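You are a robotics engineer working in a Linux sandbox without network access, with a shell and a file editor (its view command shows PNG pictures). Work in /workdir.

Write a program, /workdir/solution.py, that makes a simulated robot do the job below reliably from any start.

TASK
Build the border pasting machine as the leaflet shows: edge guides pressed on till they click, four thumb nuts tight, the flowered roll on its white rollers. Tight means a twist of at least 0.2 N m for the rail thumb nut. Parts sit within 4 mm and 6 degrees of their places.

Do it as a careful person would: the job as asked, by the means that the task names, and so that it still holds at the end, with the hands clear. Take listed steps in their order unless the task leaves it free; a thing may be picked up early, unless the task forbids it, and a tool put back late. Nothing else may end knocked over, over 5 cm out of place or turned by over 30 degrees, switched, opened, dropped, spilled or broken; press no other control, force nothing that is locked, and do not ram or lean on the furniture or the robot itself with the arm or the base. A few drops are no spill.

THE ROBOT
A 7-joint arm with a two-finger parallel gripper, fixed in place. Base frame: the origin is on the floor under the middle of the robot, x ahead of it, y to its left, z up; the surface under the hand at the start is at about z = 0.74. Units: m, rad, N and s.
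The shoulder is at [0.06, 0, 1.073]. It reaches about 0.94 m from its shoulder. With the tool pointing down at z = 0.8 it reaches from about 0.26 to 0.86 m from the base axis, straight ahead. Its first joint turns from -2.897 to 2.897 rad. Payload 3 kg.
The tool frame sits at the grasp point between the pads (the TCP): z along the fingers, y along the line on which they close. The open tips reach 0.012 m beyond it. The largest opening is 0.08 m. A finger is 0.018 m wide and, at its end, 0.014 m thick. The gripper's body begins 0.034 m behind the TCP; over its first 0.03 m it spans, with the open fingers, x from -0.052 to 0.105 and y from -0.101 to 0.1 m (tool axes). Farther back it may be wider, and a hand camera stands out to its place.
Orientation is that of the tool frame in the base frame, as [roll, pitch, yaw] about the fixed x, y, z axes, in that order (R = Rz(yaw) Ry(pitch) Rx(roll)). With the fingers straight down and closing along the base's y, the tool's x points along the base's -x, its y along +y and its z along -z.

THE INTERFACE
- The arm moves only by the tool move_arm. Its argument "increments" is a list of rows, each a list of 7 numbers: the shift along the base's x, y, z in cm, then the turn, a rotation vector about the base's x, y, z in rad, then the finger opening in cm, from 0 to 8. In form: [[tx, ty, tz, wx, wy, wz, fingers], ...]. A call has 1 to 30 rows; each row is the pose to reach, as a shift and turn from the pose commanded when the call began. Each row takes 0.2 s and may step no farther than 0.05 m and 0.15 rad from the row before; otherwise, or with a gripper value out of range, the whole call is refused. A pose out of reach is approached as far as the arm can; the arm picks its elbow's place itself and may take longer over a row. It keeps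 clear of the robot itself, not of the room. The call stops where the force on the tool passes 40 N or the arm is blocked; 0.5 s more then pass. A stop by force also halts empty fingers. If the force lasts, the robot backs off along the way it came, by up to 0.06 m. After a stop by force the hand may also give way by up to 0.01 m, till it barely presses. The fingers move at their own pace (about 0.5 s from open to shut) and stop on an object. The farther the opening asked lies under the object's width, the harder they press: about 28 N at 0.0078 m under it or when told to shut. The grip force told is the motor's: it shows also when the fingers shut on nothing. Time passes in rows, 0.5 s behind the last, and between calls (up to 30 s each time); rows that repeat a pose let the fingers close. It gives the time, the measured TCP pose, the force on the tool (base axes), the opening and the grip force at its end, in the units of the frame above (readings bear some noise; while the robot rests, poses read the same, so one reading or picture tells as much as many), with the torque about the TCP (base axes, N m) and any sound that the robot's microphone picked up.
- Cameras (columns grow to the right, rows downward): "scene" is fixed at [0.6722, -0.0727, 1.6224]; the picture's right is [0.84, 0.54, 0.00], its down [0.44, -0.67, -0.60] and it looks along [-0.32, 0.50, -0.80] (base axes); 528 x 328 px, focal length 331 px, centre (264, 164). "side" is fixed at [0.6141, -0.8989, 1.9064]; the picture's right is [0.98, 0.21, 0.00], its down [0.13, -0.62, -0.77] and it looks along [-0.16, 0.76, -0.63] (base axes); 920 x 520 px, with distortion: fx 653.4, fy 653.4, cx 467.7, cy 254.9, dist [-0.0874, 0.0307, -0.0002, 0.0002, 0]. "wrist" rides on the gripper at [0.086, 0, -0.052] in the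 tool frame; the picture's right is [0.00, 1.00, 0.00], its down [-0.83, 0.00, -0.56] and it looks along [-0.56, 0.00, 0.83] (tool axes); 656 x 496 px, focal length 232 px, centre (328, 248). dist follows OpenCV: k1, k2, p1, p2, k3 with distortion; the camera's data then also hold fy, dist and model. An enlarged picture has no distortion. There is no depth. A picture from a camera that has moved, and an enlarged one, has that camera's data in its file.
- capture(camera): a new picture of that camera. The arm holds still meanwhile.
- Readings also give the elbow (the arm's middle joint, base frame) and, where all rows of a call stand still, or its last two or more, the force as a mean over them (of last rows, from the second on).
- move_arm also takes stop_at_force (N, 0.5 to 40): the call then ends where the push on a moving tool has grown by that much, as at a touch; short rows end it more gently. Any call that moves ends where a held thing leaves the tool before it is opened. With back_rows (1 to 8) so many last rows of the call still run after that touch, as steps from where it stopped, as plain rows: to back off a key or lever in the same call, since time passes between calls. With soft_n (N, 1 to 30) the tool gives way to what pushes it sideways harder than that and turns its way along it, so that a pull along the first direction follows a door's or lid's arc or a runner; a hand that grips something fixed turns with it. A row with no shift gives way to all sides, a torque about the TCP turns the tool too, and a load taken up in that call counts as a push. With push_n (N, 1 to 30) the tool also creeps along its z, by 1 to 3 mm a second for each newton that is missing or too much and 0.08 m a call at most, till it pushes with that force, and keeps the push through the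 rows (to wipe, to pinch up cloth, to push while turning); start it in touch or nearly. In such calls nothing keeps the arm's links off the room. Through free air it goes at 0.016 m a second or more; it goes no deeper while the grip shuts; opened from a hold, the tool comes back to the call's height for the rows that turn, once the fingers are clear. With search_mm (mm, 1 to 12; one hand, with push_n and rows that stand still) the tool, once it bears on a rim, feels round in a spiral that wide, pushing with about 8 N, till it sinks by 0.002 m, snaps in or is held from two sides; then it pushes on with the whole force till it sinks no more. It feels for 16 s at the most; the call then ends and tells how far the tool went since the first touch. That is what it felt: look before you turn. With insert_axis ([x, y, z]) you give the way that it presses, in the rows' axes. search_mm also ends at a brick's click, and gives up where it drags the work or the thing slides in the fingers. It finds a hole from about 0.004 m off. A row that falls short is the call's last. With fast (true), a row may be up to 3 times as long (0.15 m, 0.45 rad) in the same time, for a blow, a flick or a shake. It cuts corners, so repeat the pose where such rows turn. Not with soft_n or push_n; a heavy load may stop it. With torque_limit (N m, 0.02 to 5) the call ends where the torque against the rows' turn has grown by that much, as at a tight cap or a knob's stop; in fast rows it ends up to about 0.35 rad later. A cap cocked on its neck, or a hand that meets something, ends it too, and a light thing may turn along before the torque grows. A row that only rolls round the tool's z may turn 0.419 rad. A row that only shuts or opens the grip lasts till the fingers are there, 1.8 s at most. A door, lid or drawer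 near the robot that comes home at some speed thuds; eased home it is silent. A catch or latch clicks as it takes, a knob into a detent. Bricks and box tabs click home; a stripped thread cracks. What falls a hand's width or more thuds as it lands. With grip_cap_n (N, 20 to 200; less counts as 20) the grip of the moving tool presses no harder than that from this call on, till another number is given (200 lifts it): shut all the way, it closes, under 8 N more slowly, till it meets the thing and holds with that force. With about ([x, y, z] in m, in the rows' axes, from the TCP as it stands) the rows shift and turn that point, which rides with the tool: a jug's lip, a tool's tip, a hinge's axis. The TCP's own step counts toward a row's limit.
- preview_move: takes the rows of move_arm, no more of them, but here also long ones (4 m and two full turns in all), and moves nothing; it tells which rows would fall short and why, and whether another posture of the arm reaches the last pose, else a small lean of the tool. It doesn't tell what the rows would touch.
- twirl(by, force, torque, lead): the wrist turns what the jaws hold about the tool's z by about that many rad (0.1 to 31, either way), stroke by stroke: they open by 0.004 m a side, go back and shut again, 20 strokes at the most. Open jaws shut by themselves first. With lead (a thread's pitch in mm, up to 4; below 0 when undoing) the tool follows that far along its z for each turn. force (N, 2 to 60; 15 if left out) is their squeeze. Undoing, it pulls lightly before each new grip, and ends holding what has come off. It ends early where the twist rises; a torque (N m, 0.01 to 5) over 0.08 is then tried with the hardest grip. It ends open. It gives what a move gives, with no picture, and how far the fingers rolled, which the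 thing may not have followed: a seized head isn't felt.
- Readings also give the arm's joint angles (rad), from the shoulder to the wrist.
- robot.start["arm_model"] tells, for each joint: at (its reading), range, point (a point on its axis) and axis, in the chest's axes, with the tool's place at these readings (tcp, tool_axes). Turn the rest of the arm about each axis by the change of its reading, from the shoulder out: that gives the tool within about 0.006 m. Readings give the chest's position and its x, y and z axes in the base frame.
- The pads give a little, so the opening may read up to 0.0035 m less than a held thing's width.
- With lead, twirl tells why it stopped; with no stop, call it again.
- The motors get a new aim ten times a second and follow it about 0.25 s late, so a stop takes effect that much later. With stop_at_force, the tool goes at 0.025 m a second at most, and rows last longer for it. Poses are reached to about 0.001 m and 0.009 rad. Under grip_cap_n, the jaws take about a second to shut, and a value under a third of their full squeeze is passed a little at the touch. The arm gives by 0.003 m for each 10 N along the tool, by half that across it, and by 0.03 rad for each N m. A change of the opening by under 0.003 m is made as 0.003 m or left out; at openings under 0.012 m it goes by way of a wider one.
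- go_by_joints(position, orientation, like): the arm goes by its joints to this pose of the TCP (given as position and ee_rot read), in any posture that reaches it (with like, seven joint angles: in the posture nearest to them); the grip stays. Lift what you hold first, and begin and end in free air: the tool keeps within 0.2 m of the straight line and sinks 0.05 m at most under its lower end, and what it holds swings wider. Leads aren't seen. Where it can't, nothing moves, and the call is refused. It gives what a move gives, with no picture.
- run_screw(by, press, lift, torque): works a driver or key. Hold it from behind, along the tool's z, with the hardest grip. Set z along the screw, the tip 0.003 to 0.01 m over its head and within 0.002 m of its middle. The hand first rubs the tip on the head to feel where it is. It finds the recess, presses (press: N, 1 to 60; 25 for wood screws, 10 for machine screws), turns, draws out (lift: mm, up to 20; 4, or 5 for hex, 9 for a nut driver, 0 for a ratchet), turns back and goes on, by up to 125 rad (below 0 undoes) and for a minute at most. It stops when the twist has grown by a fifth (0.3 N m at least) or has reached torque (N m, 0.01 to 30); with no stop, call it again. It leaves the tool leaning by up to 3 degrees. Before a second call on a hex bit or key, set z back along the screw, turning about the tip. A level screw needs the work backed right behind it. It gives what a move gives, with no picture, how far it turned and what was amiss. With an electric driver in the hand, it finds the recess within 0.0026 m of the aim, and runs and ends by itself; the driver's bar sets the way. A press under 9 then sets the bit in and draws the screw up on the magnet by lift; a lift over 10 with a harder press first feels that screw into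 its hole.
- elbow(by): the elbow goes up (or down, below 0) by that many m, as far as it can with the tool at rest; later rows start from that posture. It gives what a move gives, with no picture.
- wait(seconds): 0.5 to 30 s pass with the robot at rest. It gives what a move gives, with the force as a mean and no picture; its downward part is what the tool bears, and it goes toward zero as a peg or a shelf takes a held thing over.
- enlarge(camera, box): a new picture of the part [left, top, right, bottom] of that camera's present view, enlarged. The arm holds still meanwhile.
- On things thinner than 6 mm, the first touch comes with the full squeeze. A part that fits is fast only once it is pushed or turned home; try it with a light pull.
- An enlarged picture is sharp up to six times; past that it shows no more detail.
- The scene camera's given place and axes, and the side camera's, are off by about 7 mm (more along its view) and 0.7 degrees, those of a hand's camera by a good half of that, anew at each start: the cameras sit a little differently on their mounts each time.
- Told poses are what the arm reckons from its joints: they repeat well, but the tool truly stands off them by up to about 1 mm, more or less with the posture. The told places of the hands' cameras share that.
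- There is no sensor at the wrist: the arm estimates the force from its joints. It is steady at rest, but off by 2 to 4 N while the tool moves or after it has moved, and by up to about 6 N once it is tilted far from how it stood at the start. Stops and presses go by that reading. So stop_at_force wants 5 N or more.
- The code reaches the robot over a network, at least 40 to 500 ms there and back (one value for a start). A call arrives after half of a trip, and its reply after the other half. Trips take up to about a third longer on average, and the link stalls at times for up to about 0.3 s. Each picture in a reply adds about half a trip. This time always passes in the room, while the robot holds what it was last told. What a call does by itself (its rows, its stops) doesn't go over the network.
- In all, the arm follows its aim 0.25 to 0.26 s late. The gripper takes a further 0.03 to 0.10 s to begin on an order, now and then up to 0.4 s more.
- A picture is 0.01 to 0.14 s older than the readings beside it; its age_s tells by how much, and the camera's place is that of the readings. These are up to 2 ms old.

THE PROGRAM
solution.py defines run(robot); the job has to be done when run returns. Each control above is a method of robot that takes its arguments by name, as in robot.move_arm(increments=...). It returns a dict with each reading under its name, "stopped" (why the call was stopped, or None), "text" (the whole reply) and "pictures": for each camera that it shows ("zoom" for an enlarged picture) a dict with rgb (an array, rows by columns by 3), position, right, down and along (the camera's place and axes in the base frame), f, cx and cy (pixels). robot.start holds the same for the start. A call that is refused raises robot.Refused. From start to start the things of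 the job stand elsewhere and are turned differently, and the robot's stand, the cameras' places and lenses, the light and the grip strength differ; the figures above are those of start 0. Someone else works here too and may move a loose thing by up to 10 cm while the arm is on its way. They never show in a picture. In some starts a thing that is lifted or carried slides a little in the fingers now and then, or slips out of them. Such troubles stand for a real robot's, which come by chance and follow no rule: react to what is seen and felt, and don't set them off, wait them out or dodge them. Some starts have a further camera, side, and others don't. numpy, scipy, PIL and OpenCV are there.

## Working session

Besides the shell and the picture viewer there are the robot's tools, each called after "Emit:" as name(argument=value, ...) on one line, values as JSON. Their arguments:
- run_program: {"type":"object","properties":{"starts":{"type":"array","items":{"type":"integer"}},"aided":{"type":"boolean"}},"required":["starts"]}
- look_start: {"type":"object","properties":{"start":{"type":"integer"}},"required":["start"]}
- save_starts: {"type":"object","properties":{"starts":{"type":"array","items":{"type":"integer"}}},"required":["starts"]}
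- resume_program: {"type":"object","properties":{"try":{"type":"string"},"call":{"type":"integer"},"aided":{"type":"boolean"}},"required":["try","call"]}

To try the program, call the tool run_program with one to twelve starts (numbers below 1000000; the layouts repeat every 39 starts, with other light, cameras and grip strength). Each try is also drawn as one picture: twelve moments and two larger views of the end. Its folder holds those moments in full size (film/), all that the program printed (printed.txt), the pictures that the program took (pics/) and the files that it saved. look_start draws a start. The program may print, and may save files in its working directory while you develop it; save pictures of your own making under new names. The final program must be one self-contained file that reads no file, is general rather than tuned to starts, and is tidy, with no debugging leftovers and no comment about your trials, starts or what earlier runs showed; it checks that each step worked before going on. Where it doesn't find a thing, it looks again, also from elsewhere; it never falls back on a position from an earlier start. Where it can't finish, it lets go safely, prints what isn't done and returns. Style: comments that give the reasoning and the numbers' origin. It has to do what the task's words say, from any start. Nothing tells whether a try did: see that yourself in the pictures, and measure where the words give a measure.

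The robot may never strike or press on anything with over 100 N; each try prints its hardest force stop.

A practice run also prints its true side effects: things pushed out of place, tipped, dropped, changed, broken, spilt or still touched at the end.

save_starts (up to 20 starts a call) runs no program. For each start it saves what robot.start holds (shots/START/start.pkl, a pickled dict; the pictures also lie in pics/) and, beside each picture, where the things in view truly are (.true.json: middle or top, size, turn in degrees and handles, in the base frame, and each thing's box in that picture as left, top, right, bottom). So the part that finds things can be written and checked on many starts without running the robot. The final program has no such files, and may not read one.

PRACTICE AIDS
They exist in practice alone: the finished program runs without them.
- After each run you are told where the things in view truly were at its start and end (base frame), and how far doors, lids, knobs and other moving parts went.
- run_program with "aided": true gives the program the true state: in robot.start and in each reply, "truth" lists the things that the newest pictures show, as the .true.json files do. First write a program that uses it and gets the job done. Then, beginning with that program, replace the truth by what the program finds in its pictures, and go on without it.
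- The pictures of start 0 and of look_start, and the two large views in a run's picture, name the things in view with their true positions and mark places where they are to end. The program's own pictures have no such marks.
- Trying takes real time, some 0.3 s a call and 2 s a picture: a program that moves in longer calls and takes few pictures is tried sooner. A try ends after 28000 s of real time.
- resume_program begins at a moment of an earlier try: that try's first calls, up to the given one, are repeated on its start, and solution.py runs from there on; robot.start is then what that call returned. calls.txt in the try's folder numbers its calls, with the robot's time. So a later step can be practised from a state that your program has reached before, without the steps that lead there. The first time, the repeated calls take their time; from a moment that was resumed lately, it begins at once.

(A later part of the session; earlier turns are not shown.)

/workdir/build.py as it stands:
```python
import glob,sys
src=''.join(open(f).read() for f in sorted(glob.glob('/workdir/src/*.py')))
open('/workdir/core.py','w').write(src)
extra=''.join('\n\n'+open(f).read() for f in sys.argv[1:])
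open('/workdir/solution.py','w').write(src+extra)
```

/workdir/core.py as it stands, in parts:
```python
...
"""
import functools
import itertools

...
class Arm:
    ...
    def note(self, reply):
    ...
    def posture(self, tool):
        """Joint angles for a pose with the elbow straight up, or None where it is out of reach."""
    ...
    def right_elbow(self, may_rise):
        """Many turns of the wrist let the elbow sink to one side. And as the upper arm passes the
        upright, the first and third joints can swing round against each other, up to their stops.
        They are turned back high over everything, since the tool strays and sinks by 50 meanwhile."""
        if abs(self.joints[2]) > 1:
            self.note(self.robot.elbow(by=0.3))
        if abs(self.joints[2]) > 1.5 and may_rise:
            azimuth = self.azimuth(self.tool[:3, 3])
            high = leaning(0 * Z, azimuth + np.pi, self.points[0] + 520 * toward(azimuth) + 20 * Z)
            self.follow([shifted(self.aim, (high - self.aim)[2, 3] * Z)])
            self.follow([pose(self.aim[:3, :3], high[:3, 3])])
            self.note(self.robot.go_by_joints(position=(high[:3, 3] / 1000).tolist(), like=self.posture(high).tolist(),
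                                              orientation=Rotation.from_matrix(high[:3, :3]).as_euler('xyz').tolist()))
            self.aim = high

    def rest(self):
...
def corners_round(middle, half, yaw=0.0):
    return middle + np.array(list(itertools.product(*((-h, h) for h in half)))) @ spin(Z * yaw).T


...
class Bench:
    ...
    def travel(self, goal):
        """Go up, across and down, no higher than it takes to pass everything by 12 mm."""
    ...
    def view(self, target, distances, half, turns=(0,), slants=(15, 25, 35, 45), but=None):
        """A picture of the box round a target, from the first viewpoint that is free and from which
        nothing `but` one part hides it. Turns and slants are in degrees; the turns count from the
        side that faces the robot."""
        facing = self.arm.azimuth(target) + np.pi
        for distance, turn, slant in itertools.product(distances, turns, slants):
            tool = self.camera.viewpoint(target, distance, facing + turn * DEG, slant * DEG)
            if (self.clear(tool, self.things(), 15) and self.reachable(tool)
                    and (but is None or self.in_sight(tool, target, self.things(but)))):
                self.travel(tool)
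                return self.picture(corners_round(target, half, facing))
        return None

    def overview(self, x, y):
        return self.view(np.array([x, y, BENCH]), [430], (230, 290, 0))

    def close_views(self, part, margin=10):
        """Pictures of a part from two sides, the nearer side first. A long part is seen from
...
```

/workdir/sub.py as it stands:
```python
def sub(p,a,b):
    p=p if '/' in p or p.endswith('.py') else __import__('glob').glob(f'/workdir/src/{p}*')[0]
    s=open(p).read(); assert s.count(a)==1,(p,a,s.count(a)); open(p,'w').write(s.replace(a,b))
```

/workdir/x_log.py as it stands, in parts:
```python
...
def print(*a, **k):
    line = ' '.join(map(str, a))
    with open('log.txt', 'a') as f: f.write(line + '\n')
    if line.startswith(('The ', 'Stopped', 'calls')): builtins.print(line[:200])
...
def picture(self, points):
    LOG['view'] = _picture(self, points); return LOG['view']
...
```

```bash
cd /workdir && cat src/20*.py src/25*.py src/35*.py
```

```text
# ---------------------------------------------------------------- pictures

class View:
    """A picture with its camera's pose (x right, y down, z along the view)."""

    def __init__(self, picture, balance=(1, 1, 1)):
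        axes = np.column_stack([picture['right'], picture['down'], picture['along']])
        self.told = pose(Rotation.from_matrix(axes).as_matrix(), np.asarray(picture['position']) * 1000)
        self.camera = self.told
        self.f, self.centre = picture['f'], np.array([picture['cx'], picture['cy']])
        self.rgb = cv2.GaussianBlur(picture['rgb'].astype(np.float32), (0, 0), 0.8)
        self.size = np.array(self.rgb.shape[1::-1])
        self.screens = []  # (shape, pose) of the hand, which hides what lies behind it
        self.tint(balance)

    def tint(self, gain):
        """Balance the colours, and undo the camera's own exposure where it shows enough bench."""
        self.rgb *= np.float32(gain)
        rgb = self.rgb[::4, ::4] + 1
        bench = np.all(np.abs(rgb / rgb[..., 1:2] - BENCH_RGB / BENCH_RGB[1]) < 0.05, axis=2)
        if bench.mean() > 0.1:
            self.rgb *= np.float32(np.clip(BENCH_RGB[1] / np.median(rgb[bench][:, 1]), 0.75, 1.4))
        self.maps = {}

    @property
    def eye(self):
        return self.camera[:3, 3]

    def depth(self, points):
        return (points - self.eye) @ self.camera[:3, 2]

    def project(self, points):
        local = apply(inv(self.camera), points)
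        return self.centre + self.f * local[..., :2] / np.maximum(local[..., 2:], 1.0)

    def shows(self, points, border=0):
        pixels = self.project(points)
        return np.all((pixels > border) & (pixels < self.size - border), axis=-1)

    def ray(self, pixels):
        pixels = (np.asarray(pixels, float) - self.centre) / self.f
        return unit(np.concatenate([pixels, np.ones_like(pixels[..., :1])], -1) @ self.camera[:3, :3].T)

    def at_height(self, pixels, z):
        rays = self.ray(pixels)
        return self.eye + rays * (z - self.eye[2]) / np.minimum(rays[..., 2:], -1e-3)

    @staticmethod
    def sample(image, pixels, outside=0):
        grid = (pixels - 0.5).astype(np.float32)  # a pixel's middle lies at its index plus a half
        return cv2.remap(image, grid[..., 0], grid[..., 1], cv2.INTER_LINEAR,
                         borderValue=(outside,) * 3)

    def likeness(self, colour):
        if colour not in self.maps:
            self.maps[colour] = colour_likeness(self.rgb, colour)
        return self.maps[colour]

    def uncovered(self, others=()):
        """For each pixel, whether it shows the bench's level past the hand and these things."""
        if others or 'uncovered' not in self.maps:
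            pixels = np.dstack(np.meshgrid(*(np.arange(2, side, 4) for side in self.size)))
            points = self.at_height(pixels, BENCH + 14).reshape(-1, 3)
            hidden = self.ray(pixels)[..., 2].ravel() > -0.3  # too shallow to tell a place
            for shape, where in [*self.screens, *others]:
                hidden |= shape.hides(apply(inv(where), self.eye), apply(inv(where), points),
                                      9.0 if shape is LEAFLET else 1.5)  # its place is known least well
            self.maps['uncovered'] = cv2.resize(np.float32(~hidden).reshape(pixels.shape[:2]), tuple(self.size))
        return self.maps['uncovered']


class Edges:
    """The edges of a posed shape in one view, with the picture's contrast across each of them."""

    STEPS = np.arange(-14, 15)

    def __init__(self, view, shape, colour, where, reach, others):
        eye = apply(inv(where), view.eye)
        points, tangents, outward = shape.outline(eye)
        world = apply(where, points)
        pixels = view.project(world)
        along = (view.project(apply(where, points + 0.1 * tangents)) - pixels) * 10
        # One sample in every five pixels: closer ones tell nothing new.
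        walked = np.cumsum(np.minimum(np.linalg.norm(along, axis=1) * shape.spacing / 5, 1))
        keep = np.flatnonzero((np.diff(walked // 1, prepend=-1) > 0) & view.shows(world, 4))
        keep = keep[~shape.hides(eye, points[keep], -0.2)]
        for other, its_pose in [*view.screens, *others]:
            back = inv(its_pose)
            keep = keep[~other.hides(apply(back, view.eye), apply(back, world[keep]), 0.3)]
        self.count = len(keep)
        if not self.count:
            return
        self.world, pixels, along = world[keep], pixels[keep], unit(along[keep])
        self.samples = np.stack([points, tangents, outward])[:, keep]
        across = along[:, ::-1] * (1, -1)
        # Pixels moved across the edge for each mm that the point moves along the base axes.
        pull = np.stack([((view.project(self.world + 0.1 * axis) - pixels) * across).sum(1) * 10
                         for axis in (X, Y, Z)], axis=1)
        side = (pull @ where[:3, :3] * outward[keep]).sum(1)
        flip = np.where(side < 0, -1, 1)[:, None]
        across, self.pull = across * flip, pull * flip
        self.rim = np.abs(side) > 1e-6
        self.scale = np.linalg.norm(self.pull, axis=1)
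        self.pixels, self.across = pixels, across
        self.stride = np.maximum(self.scale * reach / 12, 0.5)
        offsets = self.stride[:, None] * self.STEPS
        track = pixels[:, None] + offsets[..., None] * across[:, None]
        track = np.clip(track, 2.5, view.size - 2.5)
        profile = sum(view.sample(view.rgb, track + k * along[:, None]) for k in (-1.5, 0, 1.5)) / 3
        self.contrast = np.linalg.norm(np.gradient(profile, axis=1), axis=2)
        self.contrast /= np.minimum(self.stride, 1.5)[:, None]
        self.strength = self.contrast ** 2 / (1 + self.contrast / 12)  # keen edges mustn't outshout
        # An outline has the thing's colour on its inner side, and seldom on its outer side.
        gap = (np.maximum(self.stride, 3)[:, None] * across)[:, None]
        self.inner, outer = (view.sample(view.likeness(colour), track + k * gap) for k in (-1, 1))
        self.strength *= np.where(self.rim[:, None], (0.1 + self.inner) * (1.3 - outer), 0.6)

    def match(self, moved, spread):
        """Offsets (px) and weights of the edges near where the samples now lie."""
        offsets = self.stride[:, None] * self.STEPS
        width = np.maximum(spread * self.scale, 1.2)
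        near = np.exp(-0.5 * ((offsets - moved[:, None]) / width[:, None]) ** 2)
        peak = self.strength >= ndimage.maximum_filter1d(self.strength, 3, axis=1)
        best = np.clip((self.strength * peak * near).argmax(1), 1, len(self.STEPS) - 2)
        rows = np.arange(self.count)
        left, top, right = (self.contrast[rows, best + k] for k in (-1, 0, 1))
        vertex = np.clip(0.5 * (right - left) / np.maximum(2 * top - left - right, 1e-3), -1, 1)
        found = (self.strength * peak * near)[rows, best]
        return offsets[rows, best] + vertex * self.stride, found / (found + 4), width


class Imprint(Shape):
    """The clear edges of a posed shape, just where one picture shows them. Later pictures from
    the same side are compared with it, free of the errors of the model and of the camera's mount."""

    def __init__(self, view, shape, colour, where):
        super().__init__(spacing=np.inf)  # its samples are thinned out already
        edges = Edges(view, shape, colour, where, 1.0, ())
        offset, weight, width = edges.match(np.zeros(edges.count), 0.35)
        edges.samples[0] += edges.pull @ where[:3, :3] * (offset / edges.scale ** 2)[:, None]
        self.samples = edges.samples[:, (weight > 0.6) & (np.abs(offset) < width)]

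    def outline(self, eye):
        return self.samples


def fit(shape, colour, where, views, reach=4.0, shift=30.0, turn=1.0, others=(), prior=None,
        axes=np.eye(3), slack=0.7):
    """The pose at which the shape's edges lie on the pictures' edges, and how well they do (0..1).

    The search narrows from `reach` mm. `shift` and `turn` tell how far, along and about the
    `axes`, the pose is believed to lie from `prior` (from `where` if there is none). Each view
    may be off by `slack` on its own, as the arm truly stands off its told poses."""
    prior = where if prior is None else prior
    both = np.kron(np.eye(2), axes)
    belief = np.eye(6 + 3 * len(views)) / slack ** 2
    belief[:6, :6] = both / np.r_[np.ones(3) * shift, np.ones(3) * turn] ** 2 @ both.T
    offs = np.zeros((len(views), 3))
    for span in [reach * k for k in (1, 0.7, 0.45, 0.25) if reach * k > 1] + [1.0, 0.6]:
        seen = []
        for view, off, own in zip(views, offs, np.eye(len(views))):
            edges = Edges(view, shape, colour, shifted(where, off), span, others)
            if edges.count:
                seen.append((edges, np.c_[edges.pull, np.cross(edges.world - where[:3, 3], edges.pull),
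                                          np.kron(own, edges.pull)]))
        if not seen:
            return where, 0.0
        step, stray = np.zeros(len(belief)), np.r_[difference(where, prior), offs.ravel()]
        for spread in span * np.array([0.7, 0.5, 0.35, 0.25]):
            normal, push = belief.copy(), -belief @ stray
            for edges, slope in seen:
                offset, weight, width = edges.match(slope @ step, spread)
                weight = weight / (width ** 2 + (offset - slope @ step) ** 2)
                normal += slope.T @ (slope * weight[:, None])
                push += slope.T @ (offset * weight)
            step = np.linalg.solve(normal, push)
        where, offs = nudged(where, step[:6]), offs + step[6:].reshape(-1, 3)
    hits = []
    for edges, slope in seen:
        offset, weight, width = edges.match(slope @ step, 0.35)
        hits.append(weight * (np.abs(offset - slope @ step) < width))
    hits = np.concatenate(hits)
    return where, float(hits.sum() / (len(hits) + 10))  # a few samples alone prove little


# ---------------------------------------------------------------- searching by colour

def patch(xs, ys, z, spacing=4.0):
    """Points that fill a level rectangle."""
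    axes = [np.linspace(a, b, int((b - a) / spacing) + 1) for a, b in (xs, ys)]
    return np.array([(x, y, z) for x, y in itertools.product(*axes)])


def border(half_x, half_y, z):
    return np.vstack([patch((-half_x, half_x), (y, y), z) for y in (-half_y, half_y)]
                     + [patch((x, x), (-half_y, half_y), z) for x in (-half_x, half_x)])


class Pattern:
    """Points (x, y, height over the bench) at which a thing shows its colour, and points round it
    at which it doesn't. It looks the same again after a turn by `period`."""

    def __init__(self, colour, inside, outside, period=np.pi, cell=2.0):
        self.colour, self.period, self.cell = colour, period, cell
        self.points = np.vstack([inside, outside])
        self.weights = np.r_[np.full(len(inside), 1 / len(inside)), np.full(len(outside), -1 / len(outside))]

    def search(self, views, area, half, least):
        """(score, pose on the bench) of the places that match, the best first. The area is a
        rectangle with these half sides round a pose."""
        reach = np.linalg.norm(self.points[:, :2], axis=1).max()
        rim = int(reach / self.cell) + 2
        grid = level_grid(area, np.array(half) + rim * self.cell, self.cell)
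        layers = {z: mosaic(views, self.colour, grid, BENCH + z) for z in np.unique(self.points[:, 2])}
        best, best_yaw = np.full(grid.shape[:2], -1.0), np.zeros(grid.shape[:2])
        turns = int(self.period / min(0.4, 2.5 * self.cell / reach)) + 1
        for yaw in np.arange(turns) * self.period / turns:
            cells = (self.points @ spin(Z * yaw).T / self.cell).round().astype(int) + rim
            score = 0
            for z, layer in layers.items():
                kernel, level = np.zeros((2 * rim + 1,) * 2, np.float32), self.points[:, 2] == z
                np.add.at(kernel, (cells[level, 1], cells[level, 0]), self.weights[level])
                score = score + cv2.filter2D(layer, -1, kernel)
            best_yaw[score > best] = yaw + heading(area[:3, 0])
            best = np.maximum(best, score)
        inner = np.s_[rim:-rim, rim:-rim]
        best, best_yaw, grid = best[inner], best_yaw[inner], grid[inner]
        peaks = np.argwhere((best > least) & (best == ndimage.maximum_filter(best, 9)))
        found = [(best[i, j], flat(*grid[i, j], BENCH, best_yaw[i, j])) for i, j in peaks]
        return sorted(found, key=lambda sighting: -sighting[0])


def level_grid(area, half, cell):
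    steps = np.dstack(np.meshgrid(*(np.arange(-side, side + cell, cell) for side in half)))
    return area[:2, 3] + steps @ spin(Z * heading(area[:3, 0]))[:2, :2].T


def mosaic(views, colour, grid, z):
    """A colour's likeness on a level grid: the mean of the views that show each point, in which
    near and steep ones count most."""
    points = np.dstack([grid, np.full(grid.shape[:2], z)])
    total, weights = 0, 1e-4
    for view in views:
        pixels = view.project(points)
        weight = view.sample(view.uncovered(), pixels) * (400 / np.linalg.norm(points - view.eye, axis=2)) ** 3
        total, weights = total + weight * view.sample(view.likeness(colour), pixels), weights + weight
    return (total / weights).astype(np.float32)


FRAME_PATTERN = Pattern(
    'green', np.vstack([patch((-120, 120), (-70, 70), 10, 20), *(patch((-122, 122), (y, y), 68) for y in (-70, 70))]),
    np.vstack([border(145, 97, 0), border(145, 97, 68)]), cell=5.0)
LEAFLET_PATTERN = Pattern(
    'white', np.vstack([patch((-200, 200), (y, y), z) for y, z in [(-88, 12), (-38, 80), (13, 150)]]),
    np.vstack([patch((-200, 200), (-112, -112), 0),
               *([(x, y, z)] * 15 for x in (-225, 225) for y, z in [(-88, 12), (-38, 80), (13, 150)])]),
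    period=2 * np.pi, cell=6.0)


# ---------------------------------------------------------------- the hand's camera

def pads_shape():
    """The edges of the black pads that the camera sees with the fingers wide open."""
    shape = Shape(0.5)
    for k in (-1, 1):
        shape.line((9.1, 49.55 * k, -4.5), (9.1, 49.55 * k, 8.5), X, 0.01 * k * Y - X)
        shape.line((8.3, 43 * k, 10.15), (8.3, 48.5 * k, 10.15), X, 0.01 * Z - X)
        shape.line((9.1, 43 * k, -5.65), (9.1, 48 * k, -5.65), X, -Z)
        shape.line((-9, 43 * k, -5.5), (-9, 48 * k, -5.5), -Z, Z - 0.01 * X)
    return shape


class Camera:
    """Takes the pictures, and learns how the camera truly sits on the hand and how it tints."""

    def __init__(self, arm):
        self.arm = arm
        self.lens = View(arm.robot.start['pictures']['wrist'])
        self.seat = inv(arm.tool) @ self.lens.told
        self.mount, self.balance = np.eye(4), np.ones(3)

    def picture(self, points):
        """A picture from where the hand is, enlarged as far as it still holds these points."""
        lens = self.lens
        self.arm.rest()
        lens.camera = self.arm.tool @ self.seat @ self.mount
        pixels = np.clip(lens.project(points), 0, lens.size)
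        size = lens.size * np.clip((np.ptp(pixels, axis=0) / lens.size).max(), 1 / 6, 1)
        corner = np.clip((pixels.min(0) + pixels.max(0) - size) / 2, 0, lens.size - size)
        reply = self.arm.robot.enlarge(camera='wrist', box=[int(v) for v in (*corner, *(corner + size))])
        view = View(reply['pictures']['zoom'], self.balance)
        # The place told with a picture drifts against the arm's readings as the hand turns.
        view.told, view.camera = self.arm.tool @ self.seat, lens.camera
        view.screens = [(fingers_shape(self.arm.width), self.arm.tool), (PALM, self.arm.tool)]
        return view

    def viewpoint(self, target, distance, side, slant):
        """The tool's pose that sees a target from a heading, `slant` off the vertical. The target
        lies 22 degrees off the tool's z, in the middle of what the fingers leave free."""
        rot = spin(Z * side) @ spin(Y * (slant - 22 * DEG)) @ DOWN
        eye = target + distance * (np.sin(slant) * toward(side) + np.cos(slant) * Z)
        return pose(rot, eye - rot @ self.seat[:3, 3])

    def learn_tint(self, views, points):
        """Balance the colours on points of which most lie on the bare bench."""
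        rgb = np.vstack([view.sample(view.rgb, view.project(points[view.shows(points)])[None])[0]
                         for view in views if view.shows(points).any()]) + 1
        ratios = rgb / rgb[:, 1:2] / (BENCH_RGB / BENCH_RGB[1])
        gain = 1 / np.median(ratios[np.all(np.abs(ratios - 1) < 0.2, axis=1)], axis=0)
        self.balance = self.balance * gain
        for view in views:
            view.tint(gain)

    def learn_mount(self, views, frame, pads_view, tool):
        """Find the mount with which the pads lie on the tool and views of the frame from all
        sides agree; gives the frame's pose. The pads fix the camera's place, the frame its turn."""
        def samples(shape, colour, where, view, **beliefs):
            seen, quality = fit(shape, colour, where, [view], 10, **beliefs)
            seen, quality = fit(shape, colour, seen, [view], 3, **beliefs)
            edges = Edges(view, shape, colour, seen, 1, ())
            return [(view, apply(inv(seen), edges.world), edges)] if quality > 0.4 else []

        def offsets(found, where, mount):
            for view, points, edges in found:
                view.camera = view.told @ mount
                off = ((view.project(apply(where, points)) - edges.pixels) * edges.across).sum(1)
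                yield off / np.median(edges.scale) / np.sqrt(len(off))

        def misses(guess):
            mount, where = nudged(np.eye(4), guess[:6]), nudged(frame, guess[6:])
            # Each in its expected error: the mount's given one, the arm's own in a view of the
            # frame, that of the pads' edges, and that of a frame standing flat on the bench.
            return np.r_[guess[:6] / np.repeat([4, 0.008], 3), np.hstack([*offsets(sides, where, mount)]) / 0.2,
                         np.hstack([[], *offsets(pads, tool, mount)]) / 0.01,
                         where[2, 3] - BENCH, where[:2, 2] / 0.002]

        pads_view.screens = []
        pads = samples(pads_shape(), 'black', tool, pads_view, shift=6, turn=1e-3)
        sides = [found for view in views for found in samples(FRAME, 'green', frame, view)]
        if len(sides) < 2:
            raise Trouble('the frame could not be measured')
        guess = least_squares(misses, np.zeros(12), x_scale=np.tile(np.repeat([1, 0.002], 3), 2)).x
        self.mount = nudged(np.eye(4), guess[:6])
        return nudged(frame, guess[6:])
```

```bash
cd /workdir && python - <<'E'
from sub import sub
sub('25',"total, weights = 0, 1e-4","total, weights = np.zeros(grid.shape[:2]), 1e-4")
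sub('00',"import functools\n","import contextlib\nimport functools\n")
sub('30',"""            self.note(self.robot.go_by_joints(position=(high[:3, 3] / 1000).tolist(), like=self.posture(high).tolist(),
                                              orientation=Rotation.from_matrix(high[:3, :3]).as_euler('xyz').tolist()))
            self.aim = high
""","""            with contextlib.suppress(self.robot.Refused):  # then it works on as it stands
                self.note(self.robot.go_by_joints(
                    position=(high[:3, 3] / 1000).tolist(), like=self.posture(high).tolist(),
                    orientation=Rotation.from_matrix(high[:3, :3]).as_euler('xyz').tolist()))
                self.aim = high
""")
sub('40',"""                self.travel(tool)
                return self.picture(corners_round(target, half, facing))
        return None
""","""                try:
                    self.travel(tool)
                except Trouble as trouble:
                    print(f'No picture: {trouble}')
                    break
                return self.picture(corners_round(target, half, facing))
        return None
""")
E
python build.py x_log.py x_run.py; python -c "import solution"
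```

```text
(no output)
```

Emit:
run_program(starts=[153,79,89,90,93,97])

```text
start 153: the program ran to its end; ended at 1895 s after 908 calls; force stops 0; side effects: none; picture: runs/035_start153/film.png
truly, at the start (base frame, m): pasting machine frame middle [0.265, 0.377, 0.789], turned 134.0 degrees; ribbed paste roller middle [0.001, 0.667, 0.776], turned -47.0 degrees; press roller middle [0.041, 0.625, 0.764], turned -47.0 degrees; idler roller middle [0.074, 0.59, 0.762], turned -47.0 degrees; idler roller middle [0.105, 0.557, 0.762], turned -47.0 degrees; wiper bar middle [0.138, 0.522, 0.764], turned -47.0 degrees; flowered border roll middle [0.133, 0.739, 0.773], turned -47.0 degrees; paste trough middle [0.591, 0.281, 0.76], turned -140.0 degrees; keeper rail middle [0.467, 0.166, 0.76], turned -50.0 degrees; keeper rail middle [0.5, 0.193, 0.76], turned -50.0 degrees; edge guide middle [0.154, 0.49, 0.752], turned -19.0 degrees; edge guide middle [0.087, 0.785, 0.755], turned 133.0 degrees; rail thumb nut middle [0.337, 0.194, 0.751], turned -155.0 degrees; rail thumb nut middle [0.621, 0.152, 0.755], turned -173.0 degrees; rail thumb nut middle [0.464, 0.306, 0.755], turned -134.0 degrees; rail thumb nut middle [0.446, 0.088, 0.755], turned 88.0 degrees
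truly, at the end (base frame, m): pasting machine frame middle [0.265, 0.377, 0.789], turned 134.0 degrees; ribbed paste roller middle [0.23, 0.413, 0.783], turned 134.0 degrees; press roller middle [0.248, 0.394, 0.803], turned 134.0 degrees; idler roller middle [0.296, 0.344, 0.79], turned 134.0 degrees; idler roller middle [0.326, 0.314, 0.79], turned -46.0 degrees; wiper bar middle [0.212, 0.432, 0.798], turned -46.0 degrees; flowered border roll middle [0.133, 0.739, 0.773], turned -47.0 degrees; paste trough middle [0.229, 0.413, 0.763], turned -46.0 degrees; keeper rail middle [0.315, 0.425, 0.819], turned -46.0 degrees; keeper rail middle [0.214, 0.328, 0.819], turned -46.0 degrees; edge guide middle [0.238, 0.328, 0.802], turned -176.0 degrees; edge guide middle [0.314, 0.402, 0.802], turned -45.0 degrees; rail thumb nut middle [0.337, 0.194, 0.751], turned -154.0 degrees; rail thumb nut middle [0.621, 0.152, 0.755], turned -173.0 degrees; rail thumb nut middle [0.464, 0.306, 0.755], turned -134.0 degrees; rail thumb nut middle [0.446, 0.088, 0.755], turned 88.0 degrees
Stopped: the rail could not be built in. Not built in: rail, thumb nut, thumb nut, thumb nut, thumb nut, flowered roll
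calls 908 real 2010 s

start 79: the program ran to its end; ended at 2338 s after 898 calls; force stops 0; side effects: none; picture: runs/035_start79/film.png
truly, at the start (base frame, m): pasting machine frame middle [0.586, 0.485, 0.789], turned -42.0 degrees; ribbed paste roller middle [0.243, 0.686, 0.776], turned -45.0 degrees; press roller middle [0.284, 0.645, 0.764], turned -45.0 degrees; idler roller middle [0.318, 0.611, 0.762], turned -45.0 degrees; idler roller middle [0.35, 0.579, 0.762], turned -45.0 degrees; wiper bar middle [0.384, 0.545, 0.764], turned -45.0 degrees; flowered border roll middle [0.372, 0.762, 0.773], turned -45.0 degrees; paste trough middle [0.854, 0.291, 0.76], turned 9.0 degrees; keeper rail middle [0.72, 0.2, 0.76], turned -45.0 degrees; keeper rail middle [0.75, 0.23, 0.76], turned -45.0 degrees; edge guide middle [0.423, 0.546, 0.755], turned 52.0 degrees; edge guide middle [0.3, 0.789, 0.755], turned 129.0 degrees; rail thumb nut middle [0.604, 0.2, 0.751], turned -82.0 degrees; rail thumb nut middle [0.559, 0.242, 0.747], turned 38.0 degrees; rail thumb nut middle [0.695, 0.138, 0.755], turned -9.0 degrees; rail thumb nut middle [0.751, 0.358, 0.755], turned 133.0 degrees
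truly, at the end (base frame, m): pasting machine frame middle [0.564, 0.471, 0.789], turned -40.0 degrees; ribbed paste roller middle [0.602, 0.439, 0.783], turned -40.0 degrees; press roller middle [0.582, 0.456, 0.803], turned -40.0 degrees; idler roller middle [0.53, 0.501, 0.79], turned -40.0 degrees; idler roller middle [0.497, 0.529, 0.79], turned -40.0 degrees; wiper bar middle [0.623, 0.423, 0.798], turned 140.0 degrees; flowered border roll middle [0.513, 0.515, 0.815], turned 140.0 degrees; paste trough middle [0.605, 0.439, 0.763], turned 140.0 degrees; keeper rail middle [0.518, 0.418, 0.819], turned -40.0 degrees; keeper rail middle [0.609, 0.525, 0.819], turned -40.0 degrees; edge guide middle [0.517, 0.441, 0.802], turned 62.0 degrees; edge guide middle [0.586, 0.522, 0.802], turned 70.0 degrees; rail thumb nut middle [0.698, 0.449, 0.83], turned -66.0 degrees; rail thumb nut middle [0.607, 0.343, 0.83], turned 74.0 degrees; rail thumb nut middle [0.521, 0.6, 0.83], turned 61.0 degrees; rail thumb nut middle [0.43, 0.493, 0.83], turned -171.0 degrees
The machine is built.
calls 898 real 3096 s

start 89: the program ran to its end; ended at 1634 s after 785 calls; force stops 0; side effects: none; picture: runs/035_start89/film.png
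truly, at the start (base frame, m): pasting machine frame middle [0.452, 0.404, 0.789], turned 53.0 degrees; ribbed paste roller middle [0.126, 0.636, 0.776], turned -41.0 degrees; press roller middle [0.17, 0.598, 0.764], turned -41.0 degrees; idler roller middle [0.206, 0.567, 0.762], turned -41.0 degrees; idler roller middle [0.24, 0.537, 0.762], turned -41.0 degrees; wiper bar middle [0.277, 0.505, 0.764], turned -41.0 degrees; flowered border roll middle [0.25, 0.721, 0.773], turned -41.0 degrees; paste trough middle [0.798, 0.285, 0.76], turned -100.0 degrees; keeper rail middle [0.625, 0.163, 0.76], turned -48.0 degrees; keeper rail middle [0.657, 0.192, 0.76], turned -48.0 degrees; edge guide middle [0.381, 0.589, 0.755], turned 98.0 degrees; edge guide middle [0.321, 0.716, 0.755], turned 179.0 degrees; rail thumb nut middle [0.495, 0.211, 0.755], turned 67.0 degrees; rail thumb nut middle [0.686, 0.379, 0.755], turned -104.0 degrees; rail thumb nut middle [0.647, 0.299, 0.755], turned -152.0 degrees; rail thumb nut middle [0.757, 0.161, 0.755], turned 118.0 degrees
truly, at the end (base frame, m): pasting machine frame middle [0.452, 0.404, 0.789], turned 53.0 degrees; ribbed paste roller middle [0.126, 0.636, 0.776], turned -41.0 degrees; press roller middle [0.17, 0.598, 0.764], turned -41.0 degrees; idler roller middle [0.206, 0.567, 0.762], turned -41.0 degrees; idler roller middle [0.24, 0.537, 0.762], turned -41.0 degrees; wiper bar middle [0.277, 0.505, 0.764], turned -41.0 degrees; flowered border roll middle [0.25, 0.721, 0.773], turned -41.0 degrees; paste trough middle [0.792, 0.279, 0.76], turned -98.0 degrees; keeper rail middle [0.625, 0.163, 0.76], turned -48.0 degrees; keeper rail middle [0.657, 0.192, 0.76], turned -48.0 degrees; edge guide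 middle [0.381, 0.589, 0.755], turned 98.0 degrees; edge guide middle [0.321, 0.716, 0.755], turned 179.0 degrees; rail thumb nut middle [0.495, 0.211, 0.755], turned 67.0 degrees; rail thumb nut middle [0.686, 0.379, 0.755], turned -104.0 degrees; rail thumb nut middle [0.647, 0.299, 0.755], turned -152.0 degrees; rail thumb nut middle [0.757, 0.161, 0.755], turned 118.0 degrees
Stopped: the trough could not be built in. Not built in: trough, paste roller, wiper, press roller, white roller, white roller, edge guide, edge guide, rail, rail, thumb nut, thumb nut, thumb nut, thu
calls 785 real 1691 s

start 90: the program ran to its end; ended at 2498 s after 970 calls; force stops 0; side effects: none; picture: runs/035_start90/film.png
truly, at the start (base frame, m): pasting machine frame middle [0.437, 0.395, 0.789], turned 55.0 degrees; ribbed paste roller middle [0.091, 0.619, 0.776], turned -44.0 degrees; press roller middle [0.133, 0.579, 0.764], turned -44.0 degrees; idler roller middle [0.167, 0.546, 0.762], turned -44.0 degrees; idler roller middle [0.201, 0.514, 0.762], turned -44.0 degrees; wiper bar middle [0.235, 0.481, 0.764], turned -44.0 degrees; flowered border roll middle [0.218, 0.698, 0.773], turned -44.0 degrees; paste trough middle [0.633, 0.298, 0.76], turned -11.0 degrees; keeper rail middle [0.582, 0.133, 0.76], turned -36.0 degrees; keeper rail middle [0.607, 0.168, 0.76], turned -36.0 degrees; edge guide middle [0.325, 0.541, 0.755], turned -43.0 degrees; edge guide middle [0.239, 0.409, 0.747], turned 101.0 degrees; rail thumb nut middle [0.682, 0.169, 0.755], turned -18.0 degrees; rail thumb nut middle [0.564, 0.045, 0.751], turned -100.0 degrees; rail thumb nut middle [0.464, 0.152, 0.755], turned 140.0 degrees; rail thumb nut middle [0.471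, 0.112, 0.751], turned -6.0 degrees
truly, at the end (base frame, m): pasting machine frame middle [0.437, 0.394, 0.789], turned 55.0 degrees; ribbed paste roller middle [0.465, 0.435, 0.783], turned 55.0 degrees; press roller middle [0.451, 0.414, 0.803], turned 55.0 degrees; idler roller middle [0.386, 0.321, 0.79], turned 56.0 degrees; idler roller middle [0.411, 0.357, 0.79], turned 55.0 degrees; wiper bar middle [0.48, 0.457, 0.798], turned 56.0 degrees; flowered border roll middle [0.398, 0.339, 0.815], turned 55.0 degrees; paste trough middle [0.465, 0.437, 0.763], turned 55.0 degrees; keeper rail middle [0.38, 0.434, 0.819], turned -125.0 degrees; keeper rail middle [0.495, 0.355, 0.819], turned -125.0 degrees; edge guide middle [0.384, 0.411, 0.802], turned 164.0 degrees; edge guide middle [0.471, 0.351, 0.802], turned -15.0 degrees; rail thumb nut middle [0.428, 0.259, 0.83], turned -18.0 degrees; rail thumb nut middle [0.56, 0.45, 0.83], turned -109.0 degrees; rail thumb nut middle [0.313, 0.338, 0.83], turned 137.0 degrees; rail thumb nut middle [0.445, 0.529, 0.83], turned 9.0 degrees
The machine is built.
calls 970 real 3311 s

start 93: the program ran to its end; ended at 2297 s after 898 calls; force stops 0; side effects: none; picture: runs/035_start93/film.png
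truly, at the start (base frame, m): pasting machine frame middle [0.56, 0.05, 0.789], turned -177.0 degrees; ribbed paste roller middle [0.513, 0.456, 0.776], turned -96.0 degrees; press roller middle [0.507, 0.398, 0.764], turned -96.0 degrees; idler roller middle [0.502, 0.35, 0.762], turned -96.0 degrees; idler roller middle [0.497, 0.304, 0.762], turned -96.0 degrees; wiper bar middle [0.492, 0.257, 0.764], turned -96.0 degrees; flowered border roll middle [0.654, 0.402, 0.773], turned -96.0 degrees; paste trough middle [0.673, -0.189, 0.76], turned -13.0 degrees; keeper rail middle [0.495, -0.23, 0.76], turned -92.0 degrees; keeper rail middle [0.538, -0.232, 0.76], turned -92.0 degrees; edge guide middle [0.68, 0.341, 0.755], turned -60.0 degrees; edge guide middle [0.692, 0.298, 0.755], turned -31.0 degrees; rail thumb nut middle [0.428, -0.119, 0.755], turned 84.0 degrees; rail thumb nut middle [0.433, -0.314, 0.755], turned 96.0 degrees; rail thumb nut middle [0.591, -0.329, 0.755], turned 121.0 degrees; rail thumb nut middle [0.456, -0.262, 0.755], turned -22.0 degrees
truly, at the end (base frame, m): pasting machine frame middle [0.558, 0.051, 0.789], turned -177.0 degrees; ribbed paste roller middle [0.508, 0.049, 0.783], turned -177.0 degrees; press roller middle [0.535, 0.05, 0.803], turned -177.0 degrees; idler roller middle [0.646, 0.055, 0.79], turned 2.0 degrees; idler roller middle [0.604, 0.053, 0.79], turned 3.0 degrees; wiper bar middle [0.483, 0.047, 0.798], turned 3.0 degrees; flowered border roll middle [0.625, 0.055, 0.815], turned 3.0 degrees; paste trough middle [0.506, 0.049, 0.763], turned -177.0 degrees; keeper rail middle [0.561, -0.018, 0.819], turned 2.0 degrees; keeper rail middle [0.556, 0.122, 0.819], turned -177.0 degrees; edge guide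 middle [0.572, 0.105, 0.802], turned 96.0 degrees; edge guide middle [0.577, -0.001, 0.802], turned 37.0 degrees; rail thumb nut middle [0.446, -0.024, 0.83], turned 37.0 degrees; rail thumb nut middle [0.671, 0.126, 0.83], turned 81.0 degrees; rail thumb nut middle [0.677, -0.013, 0.83], turned 97.0 degrees; rail thumb nut middle [0.439, 0.116, 0.83], turned 12.0 degrees
The machine is built.
calls 898 real 2950 s

start 97: the program ran to its end; ended at 2346 s after 879 calls; force stops 0; side effects: none; picture: runs/035_start97/film.png
truly, at the start (base frame, m): pasting machine frame middle [0.478, 0.446, 0.789], turned -50.0 degrees; ribbed paste roller middle [0.137, 0.651, 0.776], turned -45.0 degrees; press roller middle [0.178, 0.61, 0.764], turned -45.0 degrees; idler roller middle [0.212, 0.576, 0.762], turned -45.0 degrees; idler roller middle [0.244, 0.543, 0.762], turned -45.0 degrees; wiper bar middle [0.278, 0.509, 0.764], turned -45.0 degrees; flowered border roll middle [0.266, 0.726, 0.773], turned -45.0 degrees; paste trough middle [0.785, 0.239, 0.76], turned 57.0 degrees; keeper rail middle [0.63, 0.18, 0.76], turned -42.0 degrees; keeper rail middle [0.659, 0.212, 0.76], turned -42.0 degrees; edge guide middle [0.35, 0.695, 0.755], turned 133.0 degrees; edge guide middle [0.246, 0.789, 0.755], turned 168.0 degrees; rail thumb nut middle [0.55, 0.198, 0.755], turned 124.0 degrees; rail thumb nut middle [0.658, 0.264, 0.755], turned -114.0 degrees; rail thumb nut middle [0.72, 0.32, 0.755], turned -102.0 degrees; rail thumb nut middle [0.607, 0.106, 0.755], turned -96.0 degrees
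truly, at the end (base frame, m): pasting machine frame middle [0.478, 0.446, 0.789], turned -50.0 degrees; ribbed paste roller middle [0.51, 0.408, 0.783], turned -50.0 degrees; press roller middle [0.493, 0.428, 0.803], turned -50.0 degrees; idler roller middle [0.422, 0.514, 0.79], turned -50.0 degrees; idler roller middle [0.449, 0.481, 0.79], turned -50.0 degrees; wiper bar middle [0.527, 0.388, 0.798], turned -50.0 degrees; flowered border roll middle [0.436, 0.498, 0.815], turned -50.0 degrees; paste trough middle [0.512, 0.407, 0.763], turned 130.0 degrees; keeper rail middle [0.532, 0.491, 0.819], turned -50.0 degrees; keeper rail middle [0.424, 0.402, 0.819], turned -50.0 degrees; edge guide middle [0.427, 0.424, 0.802], turned 17.0 degrees; edge guide middle [0.508, 0.492, 0.802], turned -81.0 degrees; rail thumb nut middle [0.606, 0.402, 0.83], turned 175.0 degrees; rail thumb nut middle [0.499, 0.312, 0.83], turned -68.0 degrees; rail thumb nut middle [0.35, 0.49, 0.83], turned -75.0 degrees; rail thumb nut middle [0.457, 0.58, 0.83], turned -62.0 degrees
The machine is built.
calls 879 real 3140 s
```

```bash
cd /workdir; python digest.py 035 | cut -c1-200; sed -n '/== step 0/,$p' runs/035_start89/log.txt | cut -c1-170 | grep -v "fit recognise\|board" | head -50
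```

```text
035_start79 The machine is built. calls 898 real 3096 s |  {} boards 2 fixtures 3  grip gives tw [0.41, 0.48, 0.47, 0.48]
   minq {'find_leaflet': (0.72, 'white', '27'), 'fit_frame': (0.67, 'green', '593'), 'check_part': (0.38, 'brass', '641'), 'grip': (0.47, '6', '359'), 'check_seat': (0.73, 'black', '283')}
  s0 draw: r 804 [-24.0, -16.7, 0.0] call 135
  s11 thumb nut: the thumb nut is not where it was
035_start89 Stopped: the trough coul calls 785 real 1691 s |  {'edge guide': 2, 'thumb nut': 4} boards 2 fixtures 3  grip  tw []
   minq {'find_leaflet': (0.82, 'white', '27'), 'check_part': (0.36, 'white', '608'), 'grip': (0.7, '0', '437'), 'fit_frame': (0.45, 'green', '177')}
  s0 trough: the trough met something 56 mm over its place
  s0 trough: the trough met something 58 mm over its place
  s0 trough: the trough met something 60 mm over its place
  s0 trough: the trough met something 59 mm over its place
  s0 trough: the trough is not where it was
  s0 trough: no trough was found that the fingers can get at
  s0 trough: no trough was found that the fingers can get at
  s0 trough: no trough was found that the fingers can get at
  ... 4 more
035_start90 The machine is built. calls 970 real 3311 s |  {} boards 2 fixtures 3  grip gives tw [0.61, 0.46, 0.44, 0.52]
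   minq {'find_leaflet': (0.78, 'white', '27'), 'check_part': (0.64, 'brass', '770'), 'grip': (0.66, '3', '248'), 'fit_frame': (0.75, 'green', '969'), 'check_seat': (0.75, 'white', '573')}
  s7 edge guide: the arm was held up on its way (stopped in row 16: the held thing left the tool; the commanded pose is now the measured one)
  s9 rail: the arm was held up on its way (stopped in row 7: the held thing left the tool; the commanded pose is now the measured one)
035_start93 The machine is built. calls 898 real 2950 s |  {} boards 2 fixtures 3  grip gives tw [0.31, 0.27, 0.35, 0.49]
   minq {'find_leaflet': (0.77, 'white', '27'), 'check_part': (0.23, 'blue', '457'), 'grip': (0.41, '0', '200'), 'fit_frame': (0.62, 'green', '779'), 'check_seat': (0.73, 'black', '319')}
  s0 trough: the trough has slipped out of the fingers
  s6 slid pic394 q=0.59 d=[3.9, -0.3, -1.2] r=[0.8, 0.2, 1.5] w=13.5 learn
  s6 edge guide: the edge guide cannot be set down as it now sits in the fingers
  s7 edge guide: the edge guide is not where it was
035_start97 The machine is built. calls 879 real 3140 s |  {} boards 2 fixtures 3  grip gives tw [0.43, 0.45, 0.42, 0.51]
   minq {'find_leaflet': (0.83, 'white', '27'), 'check_part': (0.06, 'brass', '591'), 'grip': (0.64, '3', '248'), 'fit_frame': (0.75, 'green', '787'), 'check_seat': (0.75, 'black', '269')}
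  s10 thumb nut: the thumb nut is not where it was
035_start153 Stopped: the rail could  calls 908 real 2010 s |  {} boards 2 fixtures 3  grip  tw []
   minq {'find_leaflet': (0.76, 'white', '27'), 'check_part': (0.75, 'blue', '391'), 'grip': (0.64, '6', '357'), 'fit_frame': (0.71, 'green', '158'), 'check_seat': (0.71, 'white', '676')}
  s7 edge guide shove: [51.0, 48.0] [0.0 x0 y0 o13] [0.0 x0 y0 o13] seat daring 0.0 call 424 9s at [153.0, 491.0, 752.0]
  s7 edge guide shove: [-51.0, -48.0] [0.4 x0 y0 o13] [0.4 x0 y0 o13] seat daring 0.0 call 440 11s at [157.0, 490.0, 752.0]
  s9 rail: the rail is not in its place
  s9 rail: the rail is not in its place
  s9 rail: the rail is not in its place
  s9 rail: no rail was found that the fingers can get at
  s9 rail: no rail was found that the fingers can get at
  s9 rail: no rail was found that the fingers can get at
  ... 7 more
== step 0 trough from call 155
trough g0.0 [0.9 x5 y5 o15] [0.1 x0 y0 o13] seat daring 0.0 call 155 0s at [797.0, 284.0, 759.0]
   fit check_part white pic159 n=1 q=0.88 d=[3.1, -3.0, -3.5] r=[2.2, 0.3, -0.2]
   fit check_part white pic162 n=2 q=0.88 d=[3.6, -3.5, -3.5] r=[2.1, 0.2, -0.2]
   grip pic167 q=0.76 d=[-1.3, 0.0, 1.1] r=[1.6, -2.3, 0.7] w=2.7 learn
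   grip pic170 q=0.90 d=[-0.0, -0.0, 0.3] r=[0.5, -0.0, 0.1] w=2.7 imprint
   fit fit_frame green pic174 n=1 q=0.47 d=[1.2, 5.7, -0.4] r=[-0.1, 0.1, -0.0]
   fit fit_frame green pic177 n=2 q=0.45 d=[0.8, 5.8, -0.6] r=[-0.2, 0.1, 0.0]
   grip pic179 q=0.86 d=[-0.0, -0.0, 0.3] r=[0.1, 0.1, -0.1] w=2.7 imprint
   #181 move_arm rows=30 {'stop_at_force': 7.0} t=378 z=828.7 F=[-1.6, 1.9, 4.1] w=2.7 q3=0.76 stopped in row 16: the force on the tool changed by as much as was asked; t
   lowered [0.4, 1.2, 55.9] F [-1.6, 1.9, 4.1]
trough: the trough met something 56 mm over its place
trough g0.0 [0.0 x-3 y3 o0] [0.7 x-2 y3 o13] seat daring 0.0 call 182 0s at [801.0, 280.0, 756.0]
   grip pic185 q=0.76 d=[0.0, -0.4, 0.0] r=[-0.6, 1.9, -0.0] w=2.7 model
   fit fit_frame green pic188 n=1 q=0.47 d=[0.4, -0.8, -0.4] r=[-0.1, 0.1, 0.1]
   fit fit_frame green pic191 n=2 q=0.46 d=[-0.2, -0.5, -0.6] r=[-0.2, 0.1, 0.1]
   grip pic193 q=0.74 d=[0.2, -0.3, -0.2] r=[0.3, 0.0, -0.0] w=2.7 model
   #195 move_arm rows=30 {'stop_at_force': 7.0} t=396 z=830.9 F=[-1.2, 1.7, 3.2] w=2.7 q3=0.77 stopped in row 14: the force on the tool changed by as much as was asked; t
   lowered [0.4, 1.1, 58.4] F [-1.2, 1.7, 3.2]
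trough: the trough met something 58 mm over its place
trough g0.0 [0.0 x-2 y1 o0] [0.2 x1 y6 o13] halt9 daring 0.0 call 196 3s at [801.0, 280.0, 756.0]
   grip pic199 q=0.72 d=[0.1, -0.2, -0.2] r=[0.1, 0.5, 0.3] w=2.7 model
   grip pic203 q=0.76 d=[0.0, 0.0, 0.1] r=[-0.1, 0.0, -0.1] w=2.7 model
   lowered [0.7, -0.4, 2.0] F [-1.4, -0.6, 4.8]
trough g1.4 [0.9 x5 y5 o15] [1.6 x0 y0 o13] seat daring 0.0 call 393 0s at [796.0, 281.0, 759.0]
   fit check_part white pic397 n=1 q=0.87 d=[2.5, -2.7, -3.5] r=[1.7, -0.0, -0.3]
   fit check_part white pic400 n=2 q=0.87 d=[2.9, -3.2, -3.7] r=[1.7, -0.2, -0.3]
   grip pic405 q=0.77 d=[-2.4, -0.2, 1.0] r=[0.9, -1.2, 0.3] w=3.0 learn
   grip pic408 q=0.89 d=[-0.0, -0.1, -0.0] r=[0.1, -0.1, 0.1] w=3.0 imprint
   fit fit_frame green pic412 n=1 q=0.52 d=[3.0, 6.3, -0.5] r=[-0.1, 0.0, 0.2]
   fit fit_frame green pic415 n=2 q=0.47 d=[2.8, 6.3, -0.7] r=[-0.2, 0.1, 0.0]
   grip pic417 q=0.84 d=[-0.1, 0.1, 0.3] r=[0.0, 0.1, -0.0] w=3.0 imprint
   #419 move_arm rows=30 {'stop_at_force': 7.0} t=865 z=833.1 F=[-1.1, 0.3, 2.9] w=3.0 q3=0.04 stopped in row 12: the force on the tool changed by as much as was asked; t
   lowered [0.6, 0.7, 59.5] F [-1.1, 0.3, 2.9]
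trough: the trough met something 60 mm over its place
trough g0.0 [0.0 x-1 y1 o0] [1.6 x-1 y1 o13] seat daring 0.0 call 420 0s at [799.0, 278.0, 755.0]
   grip pic423 q=0.74 d=[-0.3, 0.1, 0.8] r=[-0.9, 0.5, -0.6] w=3.0 model
   fit fit_frame green pic426 n=1 q=0.53 d=[0.3, 0.0, -0.3] r=[-0.1, 0.0, 0.0]
   fit fit_frame green pic429 n=2 q=0.49 d=[-0.1, -0.0, -0.6] r=[-0.2, 0.1, -0.1]
   grip pic431 q=0.72 d=[-0.1, -0.1, -0.1] r=[0.2, -0.0, 0.2] w=3.0 model
   #433 move_arm rows=30 {'stop_at_force': 7.0} t=882 z=834.1 F=[-0.5, -0.7, 1.0] w=3.0 q3=0.04 stopped in row 13: the force on the tool changed by as much as was asked; 
   lowered [0.2, 0.2, 59.3] F [-0.5, -0.7, 1.0]
trough: the trough met something 59 mm over its place
trough g0.0 [0.0 x0 y0 o0] [0.2 x3 y6 o13] halt9 daring 0.0 call 434 6s at [799.0, 278.0, 755.0]
   grip pic437 q=0.70 d=[0.1, -0.1, 0.3] r=[-0.1, 0.7, -0.1] w=3.0 model
   grip pic441 q=0.77 d=[0.1, -0.1, -0.5] r=[0.6, -0.2, 0.5] w=3.0 model
   lowered [0.4, 0.1, 0.6] F [-1.6, 1.6, 3.4]
trough g5.3 [2.9 x-1 y8 o15] [1.8 x0 y8 o13] seat daring 0.0 call 605 0s at [-108.0, 770.0, 760.0]
   fit check_part white pic608 n=1 q=0.36 d=[3.1, 1.4, -1.0] r=[-2.8, 1.4, 3.2]
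trough: the trough is not where it was
```

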